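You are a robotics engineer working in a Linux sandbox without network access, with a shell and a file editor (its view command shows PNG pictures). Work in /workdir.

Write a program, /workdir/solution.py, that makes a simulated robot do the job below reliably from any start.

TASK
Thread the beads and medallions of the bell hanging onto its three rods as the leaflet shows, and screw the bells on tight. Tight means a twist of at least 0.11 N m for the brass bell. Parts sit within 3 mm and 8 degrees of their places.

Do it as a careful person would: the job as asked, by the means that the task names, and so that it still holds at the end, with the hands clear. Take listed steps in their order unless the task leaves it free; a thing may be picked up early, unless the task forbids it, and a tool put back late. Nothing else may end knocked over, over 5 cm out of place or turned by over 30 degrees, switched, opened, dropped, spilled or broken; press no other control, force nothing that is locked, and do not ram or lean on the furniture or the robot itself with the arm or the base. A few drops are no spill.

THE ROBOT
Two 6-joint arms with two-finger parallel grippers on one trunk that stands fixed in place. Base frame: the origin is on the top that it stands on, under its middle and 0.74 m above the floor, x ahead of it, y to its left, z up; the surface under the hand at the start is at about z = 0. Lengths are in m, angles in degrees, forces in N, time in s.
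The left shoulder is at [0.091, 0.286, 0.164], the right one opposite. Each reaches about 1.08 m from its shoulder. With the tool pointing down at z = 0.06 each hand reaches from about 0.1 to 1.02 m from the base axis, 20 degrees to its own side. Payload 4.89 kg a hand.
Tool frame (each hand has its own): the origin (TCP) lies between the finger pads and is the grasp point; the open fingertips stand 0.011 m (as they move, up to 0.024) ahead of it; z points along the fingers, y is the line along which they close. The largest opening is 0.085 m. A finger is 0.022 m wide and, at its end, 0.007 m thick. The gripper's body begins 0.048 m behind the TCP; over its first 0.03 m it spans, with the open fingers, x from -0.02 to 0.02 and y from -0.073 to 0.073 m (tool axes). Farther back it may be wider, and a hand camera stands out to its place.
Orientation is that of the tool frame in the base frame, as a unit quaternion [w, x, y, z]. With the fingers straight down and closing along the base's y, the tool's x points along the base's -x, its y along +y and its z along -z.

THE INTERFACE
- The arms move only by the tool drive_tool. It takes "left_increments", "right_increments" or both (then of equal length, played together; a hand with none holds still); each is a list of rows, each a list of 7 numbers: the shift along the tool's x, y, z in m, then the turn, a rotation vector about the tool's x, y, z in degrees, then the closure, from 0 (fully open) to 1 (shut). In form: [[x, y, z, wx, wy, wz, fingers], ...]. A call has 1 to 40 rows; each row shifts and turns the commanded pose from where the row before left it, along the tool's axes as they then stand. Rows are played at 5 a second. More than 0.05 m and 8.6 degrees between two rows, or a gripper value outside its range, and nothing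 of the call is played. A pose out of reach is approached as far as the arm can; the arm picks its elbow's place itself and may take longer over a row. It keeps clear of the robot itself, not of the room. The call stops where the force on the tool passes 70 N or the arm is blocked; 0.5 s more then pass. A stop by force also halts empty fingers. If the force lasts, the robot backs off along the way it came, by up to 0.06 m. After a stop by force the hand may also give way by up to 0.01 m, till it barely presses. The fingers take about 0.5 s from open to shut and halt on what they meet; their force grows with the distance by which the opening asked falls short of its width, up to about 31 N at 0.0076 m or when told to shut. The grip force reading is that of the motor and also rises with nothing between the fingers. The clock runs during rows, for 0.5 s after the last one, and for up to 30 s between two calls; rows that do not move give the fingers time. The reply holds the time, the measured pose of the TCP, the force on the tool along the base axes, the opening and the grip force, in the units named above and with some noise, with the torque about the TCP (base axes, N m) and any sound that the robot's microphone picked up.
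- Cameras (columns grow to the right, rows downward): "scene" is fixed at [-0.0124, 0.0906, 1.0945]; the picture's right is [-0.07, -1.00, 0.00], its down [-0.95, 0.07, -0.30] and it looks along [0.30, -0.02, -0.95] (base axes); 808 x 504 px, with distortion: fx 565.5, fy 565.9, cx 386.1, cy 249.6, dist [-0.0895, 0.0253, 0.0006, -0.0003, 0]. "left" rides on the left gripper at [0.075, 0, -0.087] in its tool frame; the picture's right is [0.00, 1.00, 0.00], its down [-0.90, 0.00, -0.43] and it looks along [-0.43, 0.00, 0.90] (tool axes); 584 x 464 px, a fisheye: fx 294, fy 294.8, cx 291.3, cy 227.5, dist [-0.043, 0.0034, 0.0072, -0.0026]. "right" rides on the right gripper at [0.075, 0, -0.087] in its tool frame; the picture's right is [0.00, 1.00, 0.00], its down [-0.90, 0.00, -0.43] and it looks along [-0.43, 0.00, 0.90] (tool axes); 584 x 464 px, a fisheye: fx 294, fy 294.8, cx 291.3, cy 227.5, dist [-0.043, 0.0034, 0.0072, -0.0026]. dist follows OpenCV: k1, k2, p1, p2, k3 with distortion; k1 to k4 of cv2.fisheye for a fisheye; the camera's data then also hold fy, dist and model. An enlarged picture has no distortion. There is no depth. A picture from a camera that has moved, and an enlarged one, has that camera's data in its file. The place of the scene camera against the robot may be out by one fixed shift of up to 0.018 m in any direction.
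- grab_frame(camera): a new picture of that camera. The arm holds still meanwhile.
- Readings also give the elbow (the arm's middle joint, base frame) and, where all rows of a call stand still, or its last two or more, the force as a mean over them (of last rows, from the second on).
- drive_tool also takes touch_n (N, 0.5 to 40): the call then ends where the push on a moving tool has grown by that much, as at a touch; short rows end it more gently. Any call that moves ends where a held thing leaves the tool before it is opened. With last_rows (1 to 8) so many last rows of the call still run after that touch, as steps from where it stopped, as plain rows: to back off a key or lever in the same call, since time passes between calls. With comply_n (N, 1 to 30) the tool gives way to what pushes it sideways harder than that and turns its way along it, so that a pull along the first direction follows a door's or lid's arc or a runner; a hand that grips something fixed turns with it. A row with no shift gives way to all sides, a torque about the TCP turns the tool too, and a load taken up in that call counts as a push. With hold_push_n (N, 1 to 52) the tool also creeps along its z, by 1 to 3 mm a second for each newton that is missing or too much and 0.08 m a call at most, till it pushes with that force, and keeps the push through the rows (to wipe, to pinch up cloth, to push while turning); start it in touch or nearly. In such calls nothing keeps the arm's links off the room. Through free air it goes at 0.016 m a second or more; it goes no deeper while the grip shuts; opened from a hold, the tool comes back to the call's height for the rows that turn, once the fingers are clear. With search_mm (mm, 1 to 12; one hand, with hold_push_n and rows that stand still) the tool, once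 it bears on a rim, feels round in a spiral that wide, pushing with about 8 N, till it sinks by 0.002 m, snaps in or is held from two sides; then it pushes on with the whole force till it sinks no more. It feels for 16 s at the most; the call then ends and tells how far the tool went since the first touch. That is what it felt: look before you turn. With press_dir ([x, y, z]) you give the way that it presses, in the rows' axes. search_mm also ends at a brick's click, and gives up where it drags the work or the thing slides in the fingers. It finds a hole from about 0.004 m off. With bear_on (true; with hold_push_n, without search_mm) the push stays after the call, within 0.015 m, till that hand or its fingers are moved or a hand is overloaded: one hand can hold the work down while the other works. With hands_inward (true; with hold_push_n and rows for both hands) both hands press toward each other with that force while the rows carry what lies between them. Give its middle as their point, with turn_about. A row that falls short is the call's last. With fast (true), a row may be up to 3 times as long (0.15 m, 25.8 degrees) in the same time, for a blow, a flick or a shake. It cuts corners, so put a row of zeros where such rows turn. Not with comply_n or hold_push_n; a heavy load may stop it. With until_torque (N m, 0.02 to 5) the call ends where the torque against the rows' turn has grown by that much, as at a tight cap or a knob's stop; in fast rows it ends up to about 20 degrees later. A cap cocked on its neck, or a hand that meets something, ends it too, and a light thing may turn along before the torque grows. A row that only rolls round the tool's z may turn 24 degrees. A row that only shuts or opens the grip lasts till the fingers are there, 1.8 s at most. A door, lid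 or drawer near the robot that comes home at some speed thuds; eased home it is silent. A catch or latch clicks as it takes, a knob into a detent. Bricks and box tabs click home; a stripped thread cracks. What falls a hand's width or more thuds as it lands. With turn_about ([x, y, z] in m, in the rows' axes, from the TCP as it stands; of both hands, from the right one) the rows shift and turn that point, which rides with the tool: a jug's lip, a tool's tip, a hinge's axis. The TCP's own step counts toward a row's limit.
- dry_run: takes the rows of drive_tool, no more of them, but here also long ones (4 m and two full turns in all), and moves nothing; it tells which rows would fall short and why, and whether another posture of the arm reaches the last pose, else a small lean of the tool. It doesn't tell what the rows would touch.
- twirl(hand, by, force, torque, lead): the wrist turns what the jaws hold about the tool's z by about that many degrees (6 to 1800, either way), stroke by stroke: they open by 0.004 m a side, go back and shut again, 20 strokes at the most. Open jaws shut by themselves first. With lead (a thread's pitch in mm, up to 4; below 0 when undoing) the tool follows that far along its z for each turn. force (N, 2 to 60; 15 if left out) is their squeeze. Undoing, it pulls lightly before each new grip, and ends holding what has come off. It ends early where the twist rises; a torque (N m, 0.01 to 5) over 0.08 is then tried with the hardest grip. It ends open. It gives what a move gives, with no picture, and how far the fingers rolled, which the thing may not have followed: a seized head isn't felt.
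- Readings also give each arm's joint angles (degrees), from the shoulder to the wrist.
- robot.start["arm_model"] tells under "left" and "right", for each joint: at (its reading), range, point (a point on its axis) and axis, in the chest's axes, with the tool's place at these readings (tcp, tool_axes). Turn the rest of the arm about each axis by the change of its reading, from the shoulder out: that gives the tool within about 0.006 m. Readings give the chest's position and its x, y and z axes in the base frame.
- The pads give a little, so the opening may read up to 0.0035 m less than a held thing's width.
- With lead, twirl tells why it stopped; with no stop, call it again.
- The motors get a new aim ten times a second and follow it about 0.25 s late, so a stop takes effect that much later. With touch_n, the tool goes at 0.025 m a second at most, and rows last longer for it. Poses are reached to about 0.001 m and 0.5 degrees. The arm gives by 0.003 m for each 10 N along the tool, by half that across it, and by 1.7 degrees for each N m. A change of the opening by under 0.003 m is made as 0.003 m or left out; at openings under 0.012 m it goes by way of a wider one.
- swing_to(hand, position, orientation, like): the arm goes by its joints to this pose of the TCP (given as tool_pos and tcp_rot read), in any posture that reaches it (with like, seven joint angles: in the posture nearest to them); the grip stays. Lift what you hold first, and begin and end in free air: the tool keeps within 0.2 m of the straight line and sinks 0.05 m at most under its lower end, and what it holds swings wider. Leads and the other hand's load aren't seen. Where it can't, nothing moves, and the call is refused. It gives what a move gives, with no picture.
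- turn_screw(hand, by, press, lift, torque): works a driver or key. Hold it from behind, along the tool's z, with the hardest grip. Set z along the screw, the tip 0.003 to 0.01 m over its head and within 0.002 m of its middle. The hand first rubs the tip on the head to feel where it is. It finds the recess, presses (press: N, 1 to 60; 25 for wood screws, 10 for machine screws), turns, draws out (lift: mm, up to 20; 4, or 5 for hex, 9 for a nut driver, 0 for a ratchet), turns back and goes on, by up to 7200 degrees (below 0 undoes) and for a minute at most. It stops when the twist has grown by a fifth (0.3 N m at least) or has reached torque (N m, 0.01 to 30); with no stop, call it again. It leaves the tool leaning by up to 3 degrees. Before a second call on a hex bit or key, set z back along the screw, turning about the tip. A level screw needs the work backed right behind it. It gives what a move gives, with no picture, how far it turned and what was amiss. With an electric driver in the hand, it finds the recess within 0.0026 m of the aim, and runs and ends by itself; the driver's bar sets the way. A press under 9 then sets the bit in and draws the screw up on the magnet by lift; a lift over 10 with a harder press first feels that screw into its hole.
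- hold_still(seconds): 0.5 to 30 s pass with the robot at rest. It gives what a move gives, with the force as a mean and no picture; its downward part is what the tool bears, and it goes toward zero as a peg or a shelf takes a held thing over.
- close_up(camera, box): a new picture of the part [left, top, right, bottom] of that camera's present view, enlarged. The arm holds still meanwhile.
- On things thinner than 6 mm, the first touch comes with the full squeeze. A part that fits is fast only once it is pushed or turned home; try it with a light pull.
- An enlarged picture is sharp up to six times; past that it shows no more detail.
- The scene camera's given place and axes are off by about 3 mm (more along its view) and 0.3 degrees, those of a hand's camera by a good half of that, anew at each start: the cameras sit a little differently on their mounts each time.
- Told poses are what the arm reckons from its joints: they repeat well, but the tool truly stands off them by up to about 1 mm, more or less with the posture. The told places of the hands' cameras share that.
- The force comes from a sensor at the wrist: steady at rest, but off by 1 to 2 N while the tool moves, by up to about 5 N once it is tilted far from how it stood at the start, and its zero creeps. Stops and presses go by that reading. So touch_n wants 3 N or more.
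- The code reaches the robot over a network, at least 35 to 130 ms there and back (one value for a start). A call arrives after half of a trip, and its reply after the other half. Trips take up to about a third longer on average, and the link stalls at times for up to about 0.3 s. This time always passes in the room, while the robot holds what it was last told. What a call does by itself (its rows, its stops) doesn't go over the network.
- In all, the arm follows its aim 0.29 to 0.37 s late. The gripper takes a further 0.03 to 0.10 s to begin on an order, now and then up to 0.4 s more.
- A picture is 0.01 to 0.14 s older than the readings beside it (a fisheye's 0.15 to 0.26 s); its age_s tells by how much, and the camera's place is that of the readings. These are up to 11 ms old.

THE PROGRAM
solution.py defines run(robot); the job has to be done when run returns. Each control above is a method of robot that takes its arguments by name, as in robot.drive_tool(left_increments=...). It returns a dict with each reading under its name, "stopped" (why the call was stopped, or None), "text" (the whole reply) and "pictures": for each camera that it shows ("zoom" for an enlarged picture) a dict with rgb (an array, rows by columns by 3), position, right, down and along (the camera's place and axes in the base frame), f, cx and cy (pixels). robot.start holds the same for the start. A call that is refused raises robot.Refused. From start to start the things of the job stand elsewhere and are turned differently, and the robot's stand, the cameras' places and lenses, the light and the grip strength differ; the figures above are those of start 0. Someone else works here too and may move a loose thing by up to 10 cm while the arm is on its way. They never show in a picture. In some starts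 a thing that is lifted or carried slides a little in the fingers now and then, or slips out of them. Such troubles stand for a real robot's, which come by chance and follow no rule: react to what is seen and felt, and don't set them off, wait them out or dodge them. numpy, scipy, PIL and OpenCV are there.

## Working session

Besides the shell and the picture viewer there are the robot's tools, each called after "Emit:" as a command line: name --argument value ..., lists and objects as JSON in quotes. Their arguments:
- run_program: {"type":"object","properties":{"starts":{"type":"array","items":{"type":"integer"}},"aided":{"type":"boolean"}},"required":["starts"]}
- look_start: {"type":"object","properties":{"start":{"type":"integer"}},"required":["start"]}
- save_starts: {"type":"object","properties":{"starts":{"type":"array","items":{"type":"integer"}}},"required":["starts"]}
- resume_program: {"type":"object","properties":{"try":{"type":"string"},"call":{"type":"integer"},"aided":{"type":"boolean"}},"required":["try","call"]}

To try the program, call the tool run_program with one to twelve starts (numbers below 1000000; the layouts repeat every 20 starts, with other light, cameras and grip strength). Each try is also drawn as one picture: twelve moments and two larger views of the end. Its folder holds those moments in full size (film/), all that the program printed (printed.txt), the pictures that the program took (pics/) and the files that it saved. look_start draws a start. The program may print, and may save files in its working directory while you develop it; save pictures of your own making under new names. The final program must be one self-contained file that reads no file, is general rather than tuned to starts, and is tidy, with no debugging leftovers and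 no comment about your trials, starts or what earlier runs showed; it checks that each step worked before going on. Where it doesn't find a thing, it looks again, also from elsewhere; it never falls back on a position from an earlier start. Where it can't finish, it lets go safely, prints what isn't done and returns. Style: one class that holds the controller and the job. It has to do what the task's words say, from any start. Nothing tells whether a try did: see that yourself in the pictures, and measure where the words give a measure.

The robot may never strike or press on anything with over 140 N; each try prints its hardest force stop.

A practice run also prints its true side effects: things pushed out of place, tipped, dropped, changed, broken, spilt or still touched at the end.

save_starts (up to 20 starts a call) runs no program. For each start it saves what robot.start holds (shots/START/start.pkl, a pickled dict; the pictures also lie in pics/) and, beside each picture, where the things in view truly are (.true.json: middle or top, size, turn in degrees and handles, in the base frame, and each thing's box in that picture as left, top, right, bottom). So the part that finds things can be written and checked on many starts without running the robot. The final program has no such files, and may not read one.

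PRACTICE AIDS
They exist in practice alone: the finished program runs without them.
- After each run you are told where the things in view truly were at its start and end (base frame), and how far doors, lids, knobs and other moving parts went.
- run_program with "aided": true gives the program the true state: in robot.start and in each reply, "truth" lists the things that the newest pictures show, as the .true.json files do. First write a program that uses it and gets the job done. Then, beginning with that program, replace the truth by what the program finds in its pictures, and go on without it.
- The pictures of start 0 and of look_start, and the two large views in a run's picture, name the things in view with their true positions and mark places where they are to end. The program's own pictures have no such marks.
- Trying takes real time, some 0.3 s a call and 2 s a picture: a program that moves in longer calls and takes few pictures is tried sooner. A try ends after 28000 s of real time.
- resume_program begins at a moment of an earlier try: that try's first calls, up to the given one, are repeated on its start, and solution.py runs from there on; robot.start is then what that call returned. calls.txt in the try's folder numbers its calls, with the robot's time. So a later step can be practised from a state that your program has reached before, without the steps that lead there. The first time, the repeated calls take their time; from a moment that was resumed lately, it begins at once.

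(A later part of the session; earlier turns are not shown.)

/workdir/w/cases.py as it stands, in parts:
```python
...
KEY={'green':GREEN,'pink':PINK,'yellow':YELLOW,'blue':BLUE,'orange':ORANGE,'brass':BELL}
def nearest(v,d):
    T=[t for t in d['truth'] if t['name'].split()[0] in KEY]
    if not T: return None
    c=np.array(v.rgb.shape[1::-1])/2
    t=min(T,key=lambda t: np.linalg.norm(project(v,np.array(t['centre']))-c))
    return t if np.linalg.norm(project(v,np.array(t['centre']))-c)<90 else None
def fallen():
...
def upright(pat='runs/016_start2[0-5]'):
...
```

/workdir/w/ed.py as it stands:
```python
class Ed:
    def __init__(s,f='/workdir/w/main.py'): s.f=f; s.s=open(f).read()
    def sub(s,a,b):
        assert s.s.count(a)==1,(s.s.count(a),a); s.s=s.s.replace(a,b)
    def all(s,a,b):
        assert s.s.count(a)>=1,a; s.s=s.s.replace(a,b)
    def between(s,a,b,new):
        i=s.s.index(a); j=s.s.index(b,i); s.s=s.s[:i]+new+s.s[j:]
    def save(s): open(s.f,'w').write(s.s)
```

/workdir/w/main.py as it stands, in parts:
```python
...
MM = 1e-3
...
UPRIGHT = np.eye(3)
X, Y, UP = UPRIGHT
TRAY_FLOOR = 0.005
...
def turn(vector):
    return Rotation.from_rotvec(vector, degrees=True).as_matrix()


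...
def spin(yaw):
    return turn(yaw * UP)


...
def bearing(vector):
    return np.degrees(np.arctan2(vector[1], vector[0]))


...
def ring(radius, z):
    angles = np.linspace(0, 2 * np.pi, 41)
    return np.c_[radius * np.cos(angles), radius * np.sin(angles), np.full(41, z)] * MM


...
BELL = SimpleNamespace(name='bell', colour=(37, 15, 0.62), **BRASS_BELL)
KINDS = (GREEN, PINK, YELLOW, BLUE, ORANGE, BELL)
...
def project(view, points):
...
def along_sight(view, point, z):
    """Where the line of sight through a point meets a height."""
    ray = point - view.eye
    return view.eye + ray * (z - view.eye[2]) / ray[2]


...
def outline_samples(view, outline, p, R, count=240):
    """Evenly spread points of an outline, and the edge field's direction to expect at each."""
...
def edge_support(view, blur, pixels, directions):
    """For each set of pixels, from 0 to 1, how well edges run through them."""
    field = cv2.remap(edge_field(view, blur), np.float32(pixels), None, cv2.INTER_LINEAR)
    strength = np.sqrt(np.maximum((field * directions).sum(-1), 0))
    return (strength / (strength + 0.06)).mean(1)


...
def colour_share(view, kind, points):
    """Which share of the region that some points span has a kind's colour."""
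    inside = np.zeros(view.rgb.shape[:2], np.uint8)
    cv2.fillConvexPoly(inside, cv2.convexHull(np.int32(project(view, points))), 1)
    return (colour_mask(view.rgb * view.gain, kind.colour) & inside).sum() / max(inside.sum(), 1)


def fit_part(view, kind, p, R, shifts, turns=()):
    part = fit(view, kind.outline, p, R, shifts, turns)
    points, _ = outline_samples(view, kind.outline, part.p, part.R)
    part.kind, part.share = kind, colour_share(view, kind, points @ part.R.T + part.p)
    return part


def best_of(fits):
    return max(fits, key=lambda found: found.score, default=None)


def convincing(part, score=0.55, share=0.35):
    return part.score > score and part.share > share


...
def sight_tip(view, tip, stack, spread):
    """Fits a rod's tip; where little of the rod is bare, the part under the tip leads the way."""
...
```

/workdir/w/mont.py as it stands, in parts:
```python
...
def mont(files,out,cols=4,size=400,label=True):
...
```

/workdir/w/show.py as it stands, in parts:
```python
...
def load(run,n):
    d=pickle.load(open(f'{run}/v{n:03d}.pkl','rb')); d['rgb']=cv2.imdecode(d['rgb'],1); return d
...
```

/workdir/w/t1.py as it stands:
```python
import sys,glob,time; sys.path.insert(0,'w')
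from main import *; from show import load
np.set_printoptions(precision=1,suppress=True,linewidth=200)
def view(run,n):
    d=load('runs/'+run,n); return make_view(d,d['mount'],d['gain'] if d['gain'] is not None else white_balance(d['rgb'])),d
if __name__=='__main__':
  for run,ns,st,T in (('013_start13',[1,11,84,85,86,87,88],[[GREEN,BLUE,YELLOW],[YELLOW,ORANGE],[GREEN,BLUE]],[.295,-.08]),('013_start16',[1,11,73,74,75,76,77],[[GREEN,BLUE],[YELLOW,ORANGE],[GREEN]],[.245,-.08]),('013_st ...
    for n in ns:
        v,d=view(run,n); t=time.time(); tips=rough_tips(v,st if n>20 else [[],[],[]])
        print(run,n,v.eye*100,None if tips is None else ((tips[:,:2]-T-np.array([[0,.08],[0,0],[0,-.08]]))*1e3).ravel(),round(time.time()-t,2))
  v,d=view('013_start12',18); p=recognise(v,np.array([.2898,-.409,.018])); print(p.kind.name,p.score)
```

```bash
cd /workdir; python3 - <<'E'
import sys; sys.path.insert(0,'w')
from ed import Ed
e=Ed()
e.between("def orientations(kind, tilt):","def sight_tip(",'''def fit_standing(view, kind, p, shifts, yaws=range(0, 180, 20)):
    """Fits a part whose bore is upright."""
    if not kind.flat:
        return fit_part(view, kind, p, UPRIGHT, shifts)
    return best_of(fit_part(view, kind, p, spin(yaw), shifts, [7 * UP]) for yaw in yaws)


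def refit(view, kind, p, R):
    """Fits a part with all freedom, from a pose that is nearly right."""
    sight = (p - view.eye) / np.linalg.norm(p - view.eye)
    return fit_part(view, kind, p, R, [1.5 * X, 1.5 * Y, 6 * sight], 5 * R.T[:3 if kind.flat else 2])


def orientations(kind, tilt):
    """Evenly spread ways in which a part may lie with its bore, or a medallion's y axis, at some tilt."""
    count = max(round(28 * np.sin(np.radians(tilt))), 1)
    for yaw in np.arange(count) * 360 / count:
        R = spin(yaw) @ turn(tilt * X)
        yield from [R @ turn(90 * X) @ turn(roll * Y) for roll in (0, 11, 22, 34)] if kind.flat else [R]


def fit_fallen(view, kind, spot):
    """Fits a part in any orientation to what lies near a spot."""
    shifts = np.c_[np.mgrid[-12:13:1.5, -12:13:1.5].reshape(2, -1).T * MM, np.zeros(17 * 17)]
    steps = (project(view, spot + shifts) - project(view, spot))[:, None]

    def placed(R):
        points, directions = outline_samples(view, kind.outline, spot, R, 100)
        merit = edge_support(view, 5, project(view, points @ R.T + spot) + steps, directions)
        return SimpleNamespace(p=spot + shifts[merit.argmax()], R=R, score=merit.max())

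    tilts = range(0, 181 if kind is BELL else 91, 15)
    guesses = [best_of(map(placed, orientations(kind, tilt))) for tilt in tilts]
    return best_of(refit(view, kind, guess.p, guess.R) for guess in guesses)


def hole_depth(view, p, R):
    """How much darker than its surround the middle of a medallion's top edge is; a little if it faces away."""
    sight = view.eye - p
    if R[:, 2] @ sight < 0.35 * np.linalg.norm(sight):
        return 0.1
    rings = np.float32([project(view, ring(radius, 21.9) @ R.T + p) for radius in (1.5, 5.5)])
    inner, outer = cv2.remap(view.rgb, rings, None, cv2.INTER_LINEAR).mean((1, 2))
    return 1 - inner / outer


def with_bore_up(view, part):
    """The part with its z axis along its bore, and upward where both ends are alike."""
    if part.kind.flat:
        turns = [part.R @ turn(roll * Y) for roll in range(0, 360, 45)]
        facing = [R for R in turns if R[:, 2] @ (view.eye - part.p) > 0]
        part.R = max(facing, key=lambda R: hole_depth(view, part.p, R))
    if part.kind is not BELL and part.R[2, 2] < 0:
        part.R = part.R @ turn(180 * Y)
    return part


def recognise(view, spot, kinds=KINDS):
    """The part that best explains what rests near a spot, or None."""
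    kinds = [kind for kind in kinds if colour_share(view, kind, spot + ring(22, 0)) > 0.05]
    parts = [fit_standing(view, kind, along_sight(view, spot, TRAY_FLOOR + kind.half), [6 * X, 6 * Y])
             for kind in kinds]
    if not any(convincing(part, score=0.76) for part in parts):
        parts += [fit_fallen(view, kind, along_sight(view, spot, 0.016)) for kind in kinds]
    return best_of(filter(convincing, parts))


''')
e.sub("def convincing(part, score=0.55, share=0.35):","def convincing(part, score=0.55, share=0.2):")
e.save()
E
cat > w/t4.py <<'E'
import sys; sys.path.insert(0,'w')
import os; os.environ['OMP_NUM_THREADS']='1'; os.environ['OPENBLAS_NUM_THREADS']='1'
from cases import *; from mont import mont
from multiprocessing import Pool
cv2.setNumThreads(1)
def one(case):
    run,n,mode,c=case; v,d=view(run,n)
    t=nearest(v,d) if c is None else min(d['truth'],key=lambda t: np.linalg.norm(np.array(t['centre'])-c))
    if t is None or t['name'].split()[0] not in KEY: return None
    c=np.array(t['centre']); kind=KEY[t['name'].split()[0]]
    spot=along_sight(v,c,0.016)+np.r_[np.random.default_rng(n).normal(0,0.003,2),0]
    t0=time.time(); part=recognise(v,spot,KINDS if mode=='far' else [kind]); dt=time.time()-t0
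    im=v.rgb[:,:,::-1].copy(); tt=t['tilt']; holes=''
    if kind is not BELL: tt=min(tt,180-tt)
    if part is None: part=SimpleNamespace(p=c*0,score=0,share=0,kind=kind); tilt=-1
    else:
        if mode=='near': part=refit(v,kind,part.p,part.R)
        if part.kind.flat: holes=np.round([100*hole_depth(v,part.p,part.R@turn(r*Y)) for r in range(0,360,45)])
        part=with_bore_up(v,part)
        if part.kind.flat and (mode=='near' and tt>5 or np.sort(holes)[-2]>15 or 10<holes.max()<35): print('hole',run,n,mode,holes,'tilt',tt,'yaw',t['yaw'],'bore %.0f'%bearing(part.R[:,2]))
        tilt=np.degrees(np.arccos(min(part.R[2,2],1)))
        pts,_=outline_samples(v,part.kind.outline,part.p,part.R,160)
        for u in project(v,pts@part.R.T+part.p): cv2.circle(im,tuple(np.int32(u*16)),16,(255,255,0),-1,cv2.LINE_AA,4)
    u=np.clip(project(v,c).astype(int),170,584-170); im=im[u[1]-170:u[1]+170,u[0]-170:u[0]+170].copy()
    cv2.putText(im,f"{run[9:]}:{n} {part.score:.2f} c{part.share:.2f}",(4,22),0,0.8,(255,0,255),2)
    return dict(run=run,n=n,mode=mode,kind=kind.name,got=part.kind.name,err=(part.p-c)*1e3,tilt=tilt,tt=tt,score=part.score,share=part.share,dt=dt,im=im,flat=kind.flat)
if __name__=='__main__':
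    cases=fallen() if sys.argv[1]=='f' else upright(*sys.argv[2:])
    with Pool(2) as P: R=[r for r in P.map(one,cases) if r]
    bad=[r for r in R if np.linalg.norm(r['err'][:2])>5 or abs(r['err'][2])>(15 if r['mode']=='far' else 3) or abs(r['tilt']-r['tt'])>10 or r['score']<0.6 or r['got']!=r['kind']]
    for r in bad: print(r['run'],r['n'],r['mode'],r['kind'],r['got'],r['err'],round(r['tilt']),r['tt'],round(r['score'],2),round(r['share'],2))
    for mode in ('far','near'):
        for k in KINDS:
            S=[r for r in R if r['mode']==mode and r['kind']==k.name and not any(r is b for b in bad)]
            if S: print(mode,k.name,len(S),'err',np.mean([r['err'] for r in S],0),'sd',np.std([r['err'] for r in S],0),'tilt err %.1f'%np.std([r['tilt']-r['tt'] for r in S]),'score %.2f %.2f'%(min(r['score'] for r in S),np.median([r['score'] for r in S])),'share %.2f'%min(r['share'] for r in S),'dt %.1f'%np.mean([r['dt'] for r in S]))
    print(len(R),len(bad))
    if bad: mont([r['im'] for r in bad[:28]],'w/a.png',7,255)
E
python3 w/t4.py u 'runs/016_start*';  python3 w/t4.py f
```

```text
016_start21 42 far yellow bead yellow bead [ 0.1  1.4 -0.9] 12 0 0.78 0.8
016_start24 44 far yellow bead yellow bead [  6.3   6.6 -16.5] 18 0 0.76 0.92
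016_start24 45 far yellow bead yellow bead [  4.5  -2.8 -13.4] 16 0 0.77 0.93
016_start24 47 near green bead green bead [ 0.9  0.9 -3.2] 2 0 0.78 0.91
016_start24 55 near green bead green bead [ 1.2  0.6 -3.5] 2 0 0.78 0.91
016_start25 41 far yellow bead yellow bead [ 3.9  3.  -6.8] 12 0 0.76 0.94
016_start25 42 far yellow bead yellow bead [  5.8  -4.1 -13.6] 15 0 0.79 0.9
016_start29 38 far yellow bead yellow bead [  5.    2.8 -14. ] 15 0 0.77 0.89
far green bead 24 err [-0.2  0.1  0. ] sd [0.7 0.7 0. ] tilt err 0.0 score 0.83 0.86 share 0.86 dt 0.2
far pink bead 12 err [-0.1  0.   0. ] sd [0.5 0.8 0. ] tilt err 0.0 score 0.78 0.81 share 0.90 dt 0.2
far yellow bead 30 err [-0.1 -0.   0. ] sd [0.7 0.8 0. ] tilt err 0.0 score 0.76 0.79 share 0.76 dt 0.3
far blue medallion 24 err [-0.3  0.3  0. ] sd [0.6 0.5 0.2] tilt err 0.1 score 0.74 0.80 share 0.72 dt 1.0
far orange medallion 12 err [-0.2  0.2  0. ] sd [0.7 0.5 0. ] tilt err 0.0 score 0.77 0.79 share 0.68 dt 0.8
far bell 33 err [-0.3  0.4 -1.3] sd [0.7 0.8 1.6] tilt err 0.2 score 0.77 0.83 share 0.43 dt 0.4
near green bead 22 err [ 0.2  0.2 -1.2] sd [0.7 0.6 0.4] tilt err 0.3 score 0.76 0.77 share 0.89 dt 0.5
near pink bead 12 err [-0.   0.2 -1.1] sd [0.5 0.7 0.4] tilt err 0.3 score 0.71 0.73 share 0.91 dt 1.1
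near yellow bead 36 err [-0.6  0.2  0.2] sd [0.6 0.7 0.3] tilt err 0.1 score 0.76 0.79 share 0.79 dt 0.2
near blue medallion 24 err [-0.2 -0.4  0.6] sd [0.5 0.4 0.2] tilt err 0.1 score 0.78 0.80 share 0.88 dt 0.7
near orange medallion 12 err [-0.2 -0.4  0.6] sd [0.5 0.3 0.2] tilt err 0.1 score 0.76 0.78 share 0.96 dt 1.0
near bell 33 err [-0.8  0.1  0.9] sd [0.5 0.5 0.3] tilt err 0.1 score 0.75 0.78 share 0.78 dt 1.6
282 8
hole 015_start4 72 near [10. 10. 10. 10. 10. 10. 10. 10.] tilt 90 yaw -90.0 bore -90
hole 015_start7 69 near [10. 10. 10. 10. 10. 10. 10. 10.] tilt 90 yaw -20.0 bore -20
hole 015_start12 70 near [10. 10. 10.  0. 70.  1. 10. 10.] tilt 29 yaw -87.0 bore 95
hole 015_start12 76 near [10. 10. 10. 10. 10. 10. 10. 10.] tilt 90 yaw -87.0 bore -87
hole 015_start5 75 near [10. 10. 10. 10. 10. 10. 10. 10.] tilt 90 yaw -135.0 bore 90
015_start1 61 far blue medallion blue medallion [-534.  217.  -11.] -1 90 0 0
015_start1 70 far blue medallion blue medallion [ 3.  -0.4 -3.2] 76 90 0.77 0.47
015_start12 55 near yellow bead yellow bead [-1.7  0.8  3. ] 89 88 0.78 0.41
015_start12 75 far blue medallion blue medallion [ 2.4  1.5 -3. ] 74 90 0.8 0.48
015_start2 67 far blue medallion blue medallion [-294.  295.  -71.] -1 0 0 0
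015_start2 68 near blue medallion blue medallion [-294.  295.  -71.] -1 0 0 0
015_start5 69 far orange medallion orange medallion [-1.2  0.1  0.9] 90 90 0.6 0.88
015_start5 74 far blue medallion blue medallion [ 1.8  0.1 -0.9] 72 90 0.76 0.46
015_start6 81 far yellow bead yellow bead [ 2.4 -1.5 10.4] 40 88 0.62 0.72
015_start6 89 near yellow bead yellow bead [ 1.5 -0.8 -3.5] 87 88 0.73 0.75
015_start7 68 far orange medallion orange medallion [-0.2 -0.6  5.7] 72 90 0.58 0.37
015_start7 69 near orange medallion orange medallion [ 2.  -1.  -1.5] 74 90 0.54 0.42
015_start7 102 near bell bell [-0.4 -0.8  3.7] 179 180 0.71 0.98
015_start9 61 far blue medallion blue medallion [-1.6 -0.8  6.9] 86 65 0.76 0.58
015_start9 84 far yellow bead bell [-24.5  -4.    7. ] 0 88 0.88 0.77
015_start9 85 near yellow bead yellow bead [-309.  273.  -16.] -1 88 0 0
015_start9 96 far bell bell [-0.5  0.4  1. ] 81 60 0.69 0.9
far green bead 8 err [-0.1  0.1  2. ] sd [1.  1.4 5.7] tilt err 2.4 score 0.76 0.84 share 0.70 dt 0.8
far pink bead 5 err [-0.3 -0.1  0.3] sd [0.4 0.3 1.9] tilt err 0.9 score 0.75 0.79 share 0.75 dt 2.6
far yellow bead 18 err [-0.5 -0.2  1.1] sd [1.  0.7 1.6] tilt err 0.7 score 0.75 0.79 share 0.66 dt 2.1
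far blue medallion 8 err [-0.4 -0.1  0.8] sd [1.2 0.6 1.1] tilt err 3.7 score 0.76 0.79 share 0.43 dt 3.4
far orange medallion 3 err [ 0.5 -0.1  3.1] sd [0.3 0.6 4.9] tilt err 3.9 score 0.70 0.71 share 0.48 dt 2.7
far bell 22 err [-0.  -0.2  1. ] sd [0.9 0.8 2.4] tilt err 2.3 score 0.68 0.77 share 0.50 dt 3.1
near green bead 6 err [ 0.2  0.3 -1. ] sd [0.5 0.4 0.9] tilt err 0.8 score 0.70 0.77 share 0.78 dt 0.8
near pink bead 3 err [-0.5  0.3 -0.8] sd [0.6 0.3 1. ] tilt err 0.8 score 0.73 0.73 share 0.90 dt 1.1
near yellow bead 14 err [-0.5  0.1  0.4] sd [0.7 0.5 0.4] tilt err 0.2 score 0.73 0.78 share 0.34 dt 0.7
near blue medallion 5 err [-0.7  0.3  0.8] sd [0.5 0.6 0.3] tilt err 0.2 score 0.75 0.78 share 0.46 dt 2.0
near orange medallion 2 err [-0.4 -0.4  0.5] sd [0.4 0.1 0.5] tilt err 0.2 score 0.71 0.73 share 0.76 dt 2.3
near bell 19 err [-0.3 -0.1  1. ] sd [0.5 0.5 0.9] tilt err 0.9 score 0.66 0.75 share 0.73 dt 1.9
130 17
```

```bash
cd /workdir; python3 - <<'E'
import glob,re,collections,numpy as np
S=collections.defaultdict(list)
for f in sorted(glob.glob('runs/01[46]_start*/log.txt')):
    L=open(f).read().split('\n')
    for i,l in enumerate(L):
        if '> on_rod' in l:
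            sc=float(L[i+1].split()[-1]); sh=float(L[i+2].split()[-1]); kind=' '.join(L[i+2].split()[1:-2])
            ok='None' not in L[i+3]; under='medallion_skew' in ''.join(L[i-5:i])
            S[('rod',kind,under,ok)].append((sc,sh))
        if '> measure_held' in l:
            j=next(k for k in range(i,i+6) if ' fit ' in L[k]); S[('hand',' '.join(L[j+1].split()[1:-2]))].append((float(L[j].split()[-1]),float(L[j+1].split()[-1])))
for k,v in sorted(S.items(),key=str): print(k,len(v),'min',np.min(v,0),'med',np.median(v,0),'max',np.max(v,0))
E
python3 - <<'E'
import pickle
s=pickle.load(open('/workdir/shots/0/start.pkl','rb')); print(s['arm_model']['left']['range'], s['arm_model']['left']['point'], s['arm_model']['left']['tcp'])
E
grep -h "short" runs/016_start2[23]/log.txt | cut -c1-260 | head -5
```

```text
('hand', 'bell') 59 min [0.7  0.63] med [0.74 0.78] max [0.82 0.87]
('hand', 'blue medallion') 45 min [0.7 0.7] med [0.73 0.85] max [0.77 0.94]
('hand', 'green bead') 49 min [0.63 0.48] med [0.83 0.59] max [0.84 0.75]
('hand', 'orange medallion') 23 min [0.66 0.82] med [0.72 0.94] max [0.76 0.96]
('hand', 'pink bead') 21 min [0.74 0.71] med [0.81 0.8 ] max [0.83 0.85]
('hand', 'yellow bead') 78 min [0.76 0.28] med [0.79  0.595] max [0.81 0.83]
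('rod', 'bell', False, False) 1 min [0.11 0.15] med [0.11 0.15] max [0.11 0.15]
('rod', 'bell', False, True) 59 min [0.79 0.83] med [0.82 0.86] max [0.84 0.88]
('rod', 'blue medallion', False, False) 1 min [0.34 0.31] med [0.34 0.31] max [0.34 0.31]
('rod', 'blue medallion', False, True) 45 min [0.67 0.62] med [0.73 0.67] max [0.77 0.7 ]
('rod', 'blue medallion', True, False) 1 min [0.34 0.31] med [0.34 0.31] max [0.34 0.31]
('rod', 'blue medallion', True, True) 124 min [0.57 0.34] med [0.63 0.45] max [0.77 0.69]
('rod', 'green bead', False, True) 46 min [0.77 0.71] med [0.79 0.75] max [0.8  0.78]
('rod', 'orange medallion', False, False) 1 min [0.15 0.02] med [0.15 0.02] max [0.15 0.02]
('rod', 'orange medallion', False, True) 22 min [0.69 0.69] med [0.75 0.72] max [0.78 0.74]
('rod', 'orange medallion', True, True) 62 min [0.54 0.36] med [0.59 0.53] max [0.77 0.74]
('rod', 'pink bead', False, True) 21 min [0.79 0.76] med [0.81 0.78] max [0.83 0.79]
('rod', 'yellow bead', False, False) 1 min [0.71 0.19] med [0.71 0.19] max [0.71 0.19]
('rod', 'yellow bead', False, True) 65 min [0.72 0.34] med [0.77 0.72] max [0.82 0.83]
[[-170.0, 170.0], [-95.0, 112.0], [0.0, 0.0], [2.0, 164.0], [-66.0, 273.0], [-170.0, 170.0], [-175.0, 175.0]] [[0.06, 0.42, 0.0], [0.0913, 0.2856, 0.0], [0.0913, 0.2856, 0.0], [0.0746, 0.4162, 0.4248], [0.4521, 0.5041, 0.3669], [0.4809, 0.3805, 0.3669], [0.5783, 0.4031, 0.2668]] [0.5783, 0.4031, 0.1248]
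 135.0 dry_run left hand would fall short: row 1 (row 1: the arm would meet the robot's body; short by 0.003 m and 0.0 degrees; no clear posture reaches the last pose from here; it does with the tool turned by [-11.
 374.0 dry_run right hand would fall short: row 2 (row 2: the arm would meet the robot's body; short by 0.056 m and 0.0 degrees; no clear posture reaches the last pose from here; it does with the tool turned by [-15
 379.9 dry_run right hand would fall short: row 4 (row 4: the arm would meet the robot's body; short by 0.055 m and 0.0 degrees; no clear posture reaches the last pose from here; it does with the tool turned by [-15
 482.3 dry_run right hand would fall short: row 6 (row 6: the arm would meet the robot's body; short by 0.105 m and 0.0 degrees; no clear posture reaches the last pose from here; it does with the tool turned by [-30
 490.4 dry_run right hand would fall short: row 3 (row 3: the arm would meet the robot's body; short by 0.103 m and 0.0 degrees; no clear posture reaches the last pose from here; it does with the tool turned by [-11
```

```bash
cd /workdir && wc w/main.py w/main_v1.py w/dev.py && sed -n 1,330p w/main.py
```

```text
 1016  5422 44594 w/main.py
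  940  4925 41045 w/main_v1.py
   66   516  4467 w/dev.py
 2022 10863 90106 total
"""Threads the beads and medallions of a bell hanging onto its three rods and screws the bells on.

Lengths are in m and angles in degrees; the shapes of the parts and the spreads of a fit are in mm.
A part's z axis is its bore; a medallion's y axis stands on its faces.
"""
from types import SimpleNamespace

import cv2
import numpy as np
from scipy.optimize import least_squares
from scipy.spatial.transform import Rotation

MM = 1e-3
CELL = 0.002             # of the colour maps
UPRIGHT = np.eye(3)
X, Y, UP = UPRIGHT

TRAY_FLOOR = 0.005
BAR_TOP = 0.039
BAR_SIZE = np.array([0.220, 0.024])
TIP_HEIGHT = 0.135
ROD_SPACING = 0.080
THREAD_PITCH = 0.0007
TIGHT_TWIST = 0.11       # N m
AIMED_TWIST = 0.21
STROKE = 260             # roll of the wrist in one screwing stroke

FULL_OPENING = 0.085
PALM = 0.043             # room for a rod behind the TCP
CARRY_HEIGHT = 0.23      # clears the rods
SAFE_HEIGHT = 0.36       # clears the leaflet too
FAR = 0.39               # beyond this x the hand travels at the safe height
PARK = {'left': np.array([0.45, 0.30, 0.62]), 'right': np.array([0.45, -0.30, 0.62])}
LOOKOUTS = [np.array([x, y, z]) for x, z in ((0.33, 0.30), (0.55, SAFE_HEIGHT))
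            for y in (-0.09, 0.17, -0.35, 0.45, -0.62)]


# ---------------------------------------------------------------- geometry

def turn(vector):
    return Rotation.from_rotvec(vector, degrees=True).as_matrix()


def turn_of(R):
    return Rotation.from_matrix(R).as_rotvec(degrees=True)


def spin(yaw):
    return turn(yaw * UP)


def down(yaw, lean=0):
    """The tool pointing down, turned by yaw, its fingers swung toward the camera's side by lean."""
    return spin(yaw) @ np.diag([-1.0, 1.0, -1.0]) @ turn(lean * Y)


def bearing(vector):
    return np.degrees(np.arctan2(vector[1], vector[0]))


def yaw_of(R):
    return bearing(R[:, 1]) - 90


def wrap(angle, period=360):
    return (angle + period / 2) % period - period / 2


def at_height(p, z):
    return np.array([p[0], p[1], z])


def apart(a, b):
    """Distance as seen from above."""
    return np.linalg.norm((a - b)[..., :2], axis=-1)


# ---------------------------------------------------------------- shapes
# An outline is a function that gives the line segments seen from an eye, in the thing's own axes.

def ring(radius, z):
    angles = np.linspace(0, 2 * np.pi, 41)
    return np.c_[radius * np.cos(angles), radius * np.sin(angles), np.full(41, z)] * MM


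def lathed(profile):
    return np.vstack([ring(radius, z)[:-1] for radius, z in profile])


def ring_lines(radius, z, slope, eye):
    """The visible part of a ring on a surface whose normal rises by slope."""
    points = ring(radius, z)
    normals = ring(1 / MM, 0) * np.cos(np.radians(slope)) + UP * np.sin(np.radians(slope))
    sight = eye - points
    facing = (sight * normals).sum(1) > 0.12 * np.linalg.norm(sight, axis=1)
    return np.stack([points[:-1], points[1:]], 1)[facing[:-1]]


def silhouette(points, eye):
    along = points.mean(0) - eye
    along /= np.linalg.norm(along)
    across = np.cross(along, UPRIGHT[np.argmin(abs(along))])
    rays = points - eye
    flat = np.c_[rays @ across, rays @ np.cross(along, across)] / (rays @ along)[:, None]
    hull = points[cv2.convexHull(np.float32(flat * 1e3), returnPoints=False)[:, 0]]
    return np.stack([hull, np.roll(hull, -1, 0)], 1)


def bore_lines(half, eye):
    return [ring_lines(radius, side * z, side * 90, eye)
            for side in (1, -1) for radius, z in ((3.5, half), (2.5, half - 1))]


def round_outline(eye):
    ball = lathed((10.95 * np.cos(a), 10.85 * np.sin(a)) for a in np.linspace(-1.19, 1.19, 13))
    band = [ring_lines(11, side, 5 * side, eye) for side in (1, -1)]
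    return np.vstack([silhouette(ball, eye), *band, *bore_lines(10.05, eye)])


def barrel_outline(eye):
    barrel = lathed([(3.5, -13), (10.45, -11), (11, -5), (11, 5), (10.45, 11), (3.5, 13)])
    bands = [ring_lines(11, z, 0, eye) for z in (-5.9, -4, 4, 5.9)]
    return np.vstack([silhouette(barrel, eye), *bands, ring_lines(10.45, 11, 0, eye), *bore_lines(13, eye)])


def medallion_outline(eye):
    angles = np.radians(22.5 + 45 * np.arange(9))
    corners = np.c_[np.cos(angles), np.zeros(9), np.sin(angles)] * 23.7 * MM
    a, b, face = corners[:-1], corners[1:], 7.9 * MM * Y
    facing = ((eye - (a + b) / 2) * (a + b)).sum(1) > 0
    rims = [np.stack([a + side * face, b + side * face], 1)[facing | (side * eye[1] > face[1])]
            for side in (1, -1)]
    creases = np.stack([a - face, a + face], 1)[facing | np.roll(facing, 1)]
    return np.vstack([creases, *rims, *bore_lines(21.9, eye)])


def covered(lines, eye, discs):
    """Which lines lie behind one of some discs (radius, z) about the axis."""
    points = lines.mean(1)
    radius, z = np.transpose(discs)[:, :, None] * MM
    share = (z - points[:, 2]) / (eye[2] - points[:, 2])
    return ((share > 1e-4) & (apart(points + share[..., None] * (eye - points), 0) < radius)).any(0)


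def bell_outline(eye):
    neck = [(6.1, -18), (6.1, -14.5), (6.1, -11)]
    cup = [(6.1, -11), (10.4, -9.4), (13.6, -5.4), (14.8, -0.5), (14.85, 7), (14.9, 15.3), (14.9, 18)]
    skirt = silhouette(lathed(cup), eye)
    outside = np.vstack([skirt[skirt[:, :, 2].min(1) < 17 * MM], silhouette(lathed(neck), eye),
                         silhouette(lathed([(15.66, 18)]), eye), ring_lines(2.4, -18, -90, eye)])
    clapper = lathed([(1.5, 15.1), (3.4, 12.9), (3.4, 10.2)])
    inside = np.vstack([ring_lines(10, -7.4, 90, eye), silhouette(clapper, eye), ring_lines(1.5, 15.1, 90, eye)])
    return np.vstack([outside[~covered(outside, eye, np.array(neck + cup) - [0.2, 0])],
                      inside[covered(inside, eye, [(14.4, 18)])], ring_lines(14.44, 18, 90, eye)])


def rod_outline(bare):
    """The outline of a rod's top, with so many mm bare; the origin is its tip."""
    def outline(eye):
        sides = silhouette(lathed([(0.92, 0), (2, -1.6), (2, -bare)]), eye)
        lines = [sides[sides[:, :, 2].max(1) > (0.1 - bare) * MM], ring_lines(0.92, 0, 90, eye)]
        if bare > 10.4:
            lines.append(ring_lines(2, -10.4, 0, eye))
        return np.vstack(lines)
    return outline


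# ---------------------------------------------------------------- the kit
# half: half the length of the bore; width: between the fingers; behind: from the middle to the TCP;
# colour: hue, span of hue and least saturation.

ROUND_BEAD = dict(outline=round_outline, half=0.010, radius=0.011, width=0.0225, behind=0.017, flat=False)
BARREL_BEAD = dict(outline=barrel_outline, half=0.013, radius=0.012, width=0.0225, behind=0.015, flat=False)
MEDALLION = dict(outline=medallion_outline, half=0.022, radius=0.016, width=0.016, behind=0.022, flat=True)
BRASS_BELL = dict(outline=bell_outline, half=0.018, radius=0.016, width=0.0305, behind=0.021, flat=False)
GREEN = SimpleNamespace(name='green bead', colour=(135, 45, 0.25), **ROUND_BEAD)
PINK = SimpleNamespace(name='pink bead', colour=(340, 17, 0.33), **ROUND_BEAD)
YELLOW = SimpleNamespace(name='yellow bead', colour=(53, 15, 0.42), **BARREL_BEAD)
BLUE = SimpleNamespace(name='blue medallion', colour=(222, 30, 0.35), **MEDALLION)
ORANGE = SimpleNamespace(name='orange medallion', colour=(19, 8, 0.56), **MEDALLION)
BELL = SimpleNamespace(name='bell', colour=(37, 15, 0.62), **BRASS_BELL)
KINDS = (GREEN, PINK, YELLOW, BLUE, ORANGE, BELL)
BAR_COLOUR = (0, 13, 0.33)
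WOOD = np.array([1, 0.815, 0.59])

# The leaflet's layers from the bar up, each from the left rod to the right one.
LEAFLET = ((GREEN, YELLOW, GREEN), (BLUE, ORANGE, BLUE), (YELLOW, PINK, YELLOW), (BELL, BELL, BELL))
ROD_NAMES = ('left', 'middle', 'right')


def stack_top(stack):
    return BAR_TOP + sum(2 * kind.half for kind in stack)


def seat(tip, stack):
    """Where the middle of the stack's last part belongs."""
    return at_height(tip, stack_top(stack) - stack[-1].half)


# ---------------------------------------------------------------- pictures

def make_view(picture, mount=np.zeros(6), gain=1.0):
    """A picture with its camera, corrected by the mount's error (mm and degrees, camera axes)."""
    axes = np.array([picture['right'], picture['down'], picture['along']], float)
    return SimpleNamespace(
        picture=picture, rgb=picture['rgb'], gain=gain, edges={},
        eye=np.array(picture['position']) + mount[:3] * MM @ axes, axes=turn(mount[3:]) @ axes,
        f=np.array([picture['f'], picture.get('fy', picture['f'])]), c=np.array([picture['cx'], picture['cy']]),
        fisheye=picture['dist'] if picture.get('model') == 'fisheye' else None)


def project(view, points):
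    local = (points - view.eye) @ view.axes.T
    flat = local[..., :2] / np.maximum(local[..., 2:], 1e-3)
    if view.fisheye is not None:
        radius = np.linalg.norm(flat, axis=-1, keepdims=True) + 1e-12
        angle = np.arctan(radius)
        flat = flat * angle * np.polyval([*view.fisheye[::-1], 1], angle ** 2) / radius
    return flat * view.f + view.c


def along_sight(view, point, z):
    """Where the line of sight through a point meets a height."""
    ray = point - view.eye
    return view.eye + ray * (z - view.eye[2]) / ray[2]


def hsv(rgb):
    return cv2.split(cv2.cvtColor(np.float32(rgb) / 255, cv2.COLOR_RGB2HSV))


def white_balance(rgb):
    """The gains that give the table its wooden colour."""
    hue, saturation, value = hsv(rgb)
    wood = (hue > 15) & (hue < 55) & (saturation > 0.25) & (saturation < 0.65) & (value > 0.3) & (value < 0.97)
    if wood.mean() < 0.03:
        return np.ones(3)
    gain = WOOD / np.median(rgb[wood], 0)
    return gain / gain[1]


def colour_mask(rgb, colour):
    hue, saturation, value = hsv(rgb)
    return np.uint8((abs(wrap(hue - colour[0])) < colour[1]) & (saturation > colour[2]) & (value > 0.08))


def colour_map(view, colour, z):
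    """Where a colour lies on a level plane, cell by cell, and the places of these cells."""
    span = np.arange(-0.36, 0.36, CELL)
    x, y = np.meshgrid(view.eye[0] + span, view.eye[1] + span, indexing='ij')
    places = np.dstack([x, y, np.full_like(x, z)])
    image = cv2.remap(view.rgb, np.float32(project(view, places)), None, cv2.INTER_LINEAR)
    mask = cv2.morphologyEx(colour_mask(image * view.gain, colour), cv2.MORPH_CLOSE, np.ones((3, 3)))
    return np.float32(mask), places


def filled(mask, gap):
    """Joins the specks of colour that stand round a white flower or a gleam, over gaps of so many cells."""
    reach = np.ones((gap, gap))
    groups, _ = cv2.findContours(cv2.dilate(np.uint8(mask), reach), cv2.RETR_EXTERNAL, cv2.CHAIN_APPROX_SIMPLE)
    hulls = np.zeros_like(mask)
    for group in groups:
        cv2.fillConvexPoly(hulls, cv2.convexHull(group), 1)
    return cv2.erode(hulls, reach)


def patch_map(view, kind, z):
    """How much each cell of a level plane is the middle of a patch with a part's colour and size."""
    mask, places = colour_map(view, kind.colour, z)
    mask = filled(mask, 7 if kind.flat else 3)
    inner, outer = (cv2.GaussianBlur(mask, (0, 0), k * kind.radius / CELL) for k in (0.6, 1.8))
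    return inner - outer, places


def spots_of(view, kind):
    """Places on the table where such a part may lie, the likeliest first."""
    strength, places = patch_map(view, kind, TRAY_FLOOR + kind.half)
    peaks = (strength == cv2.dilate(strength, np.ones((13, 13)))) & (strength > 0.1)
    return places[peaks][np.argsort(-strength[peaks])]


def rough_tips(view, stacks):
    """The rods' tips by the red of the bar and the colours of the topmost parts, or None."""
    red, places = colour_map(view, BAR_COLOUR, BAR_TOP)
    tops = [(side, patch_map(view, stack[-1], stack_top(stack) - stack[-1].half)[0])
            for side, stack in zip((1, 0, -1), stacks) if stack]
    cells = np.moveaxis(np.mgrid[-60:61, -60:61], 0, -1) * CELL
    best, tips = 0.45, None
    for yaw in range(0, 180, 2):
        axes = spin(yaw)
        bar = cv2.GaussianBlur(np.float32((abs(cells @ axes[:2, :2]) < BAR_SIZE / 2).all(-1)), (0, 0), 1.5)
        merit = cv2.filter2D(red, -1, bar / bar.sum(), borderType=cv2.BORDER_CONSTANT)
        for side, top in tops:
            merit += 0.4 * np.roll(top, np.rint(-side * ROD_SPACING * axes[:2, 0] / CELL).astype(int), (0, 1))
        if merit.max() > best:
            best = merit.max()
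            middle = at_height(places.reshape(-1, 3)[merit.argmax()], TIP_HEIGHT)
            tips = middle + np.outer([1, 0, -1], axes[:, 0]) * ROD_SPACING
    return tips


def edge_field(view, blur):
    """The picture's edges as vectors at twice their angle, so that their sign doesn't matter."""
    if blur not in view.edges:
        image = np.float32(view.rgb)
        level = cv2.GaussianBlur(image, (0, 0), 2 * blur + 6) + 25
        image = cv2.GaussianBlur(image, (0, 0), blur)
        gx, gy = (cv2.Sobel(image, cv2.CV_32F, *order, scale=blur * 2.5 / 8) / level for order in ((1, 0), (0, 1)))
        view.edges[blur] = np.dstack([(gx * gx - gy * gy).mean(2), (2 * gx * gy).mean(2)])
    return view.edges[blur]


def outline_samples(view, outline, p, R, count=240):
    """Evenly spread points of an outline, and the edge field's direction to expect at each."""
    lines = outline((view.eye - p) @ R)
    ends = project(view, lines @ R.T + p)
    along = ends[:, 1] - ends[:, 0]
    length = np.linalg.norm(along, axis=1) + 1e-9
    total = np.cumsum(length)
    at = (np.arange(count) + 0.5) / count * total[-1]
    i = np.searchsorted(total, at)
    share = ((total[i] - at) / length[i])[:, None]
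    angle = 2 * np.arctan2(along[i, 1], along[i, 0])
    return lines[i, 0] * share + lines[i, 1] * (1 - share), -np.c_[np.cos(angle), np.sin(angle)]


def edge_support(view, blur, pixels, directions):
    """For each set of pixels, from 0 to 1, how well edges run through them."""
    field = cv2.remap(edge_field(view, blur), np.float32(pixels), None, cv2.INTER_LINEAR)
    strength = np.sqrt(np.maximum((field * directions).sum(-1), 0))
```

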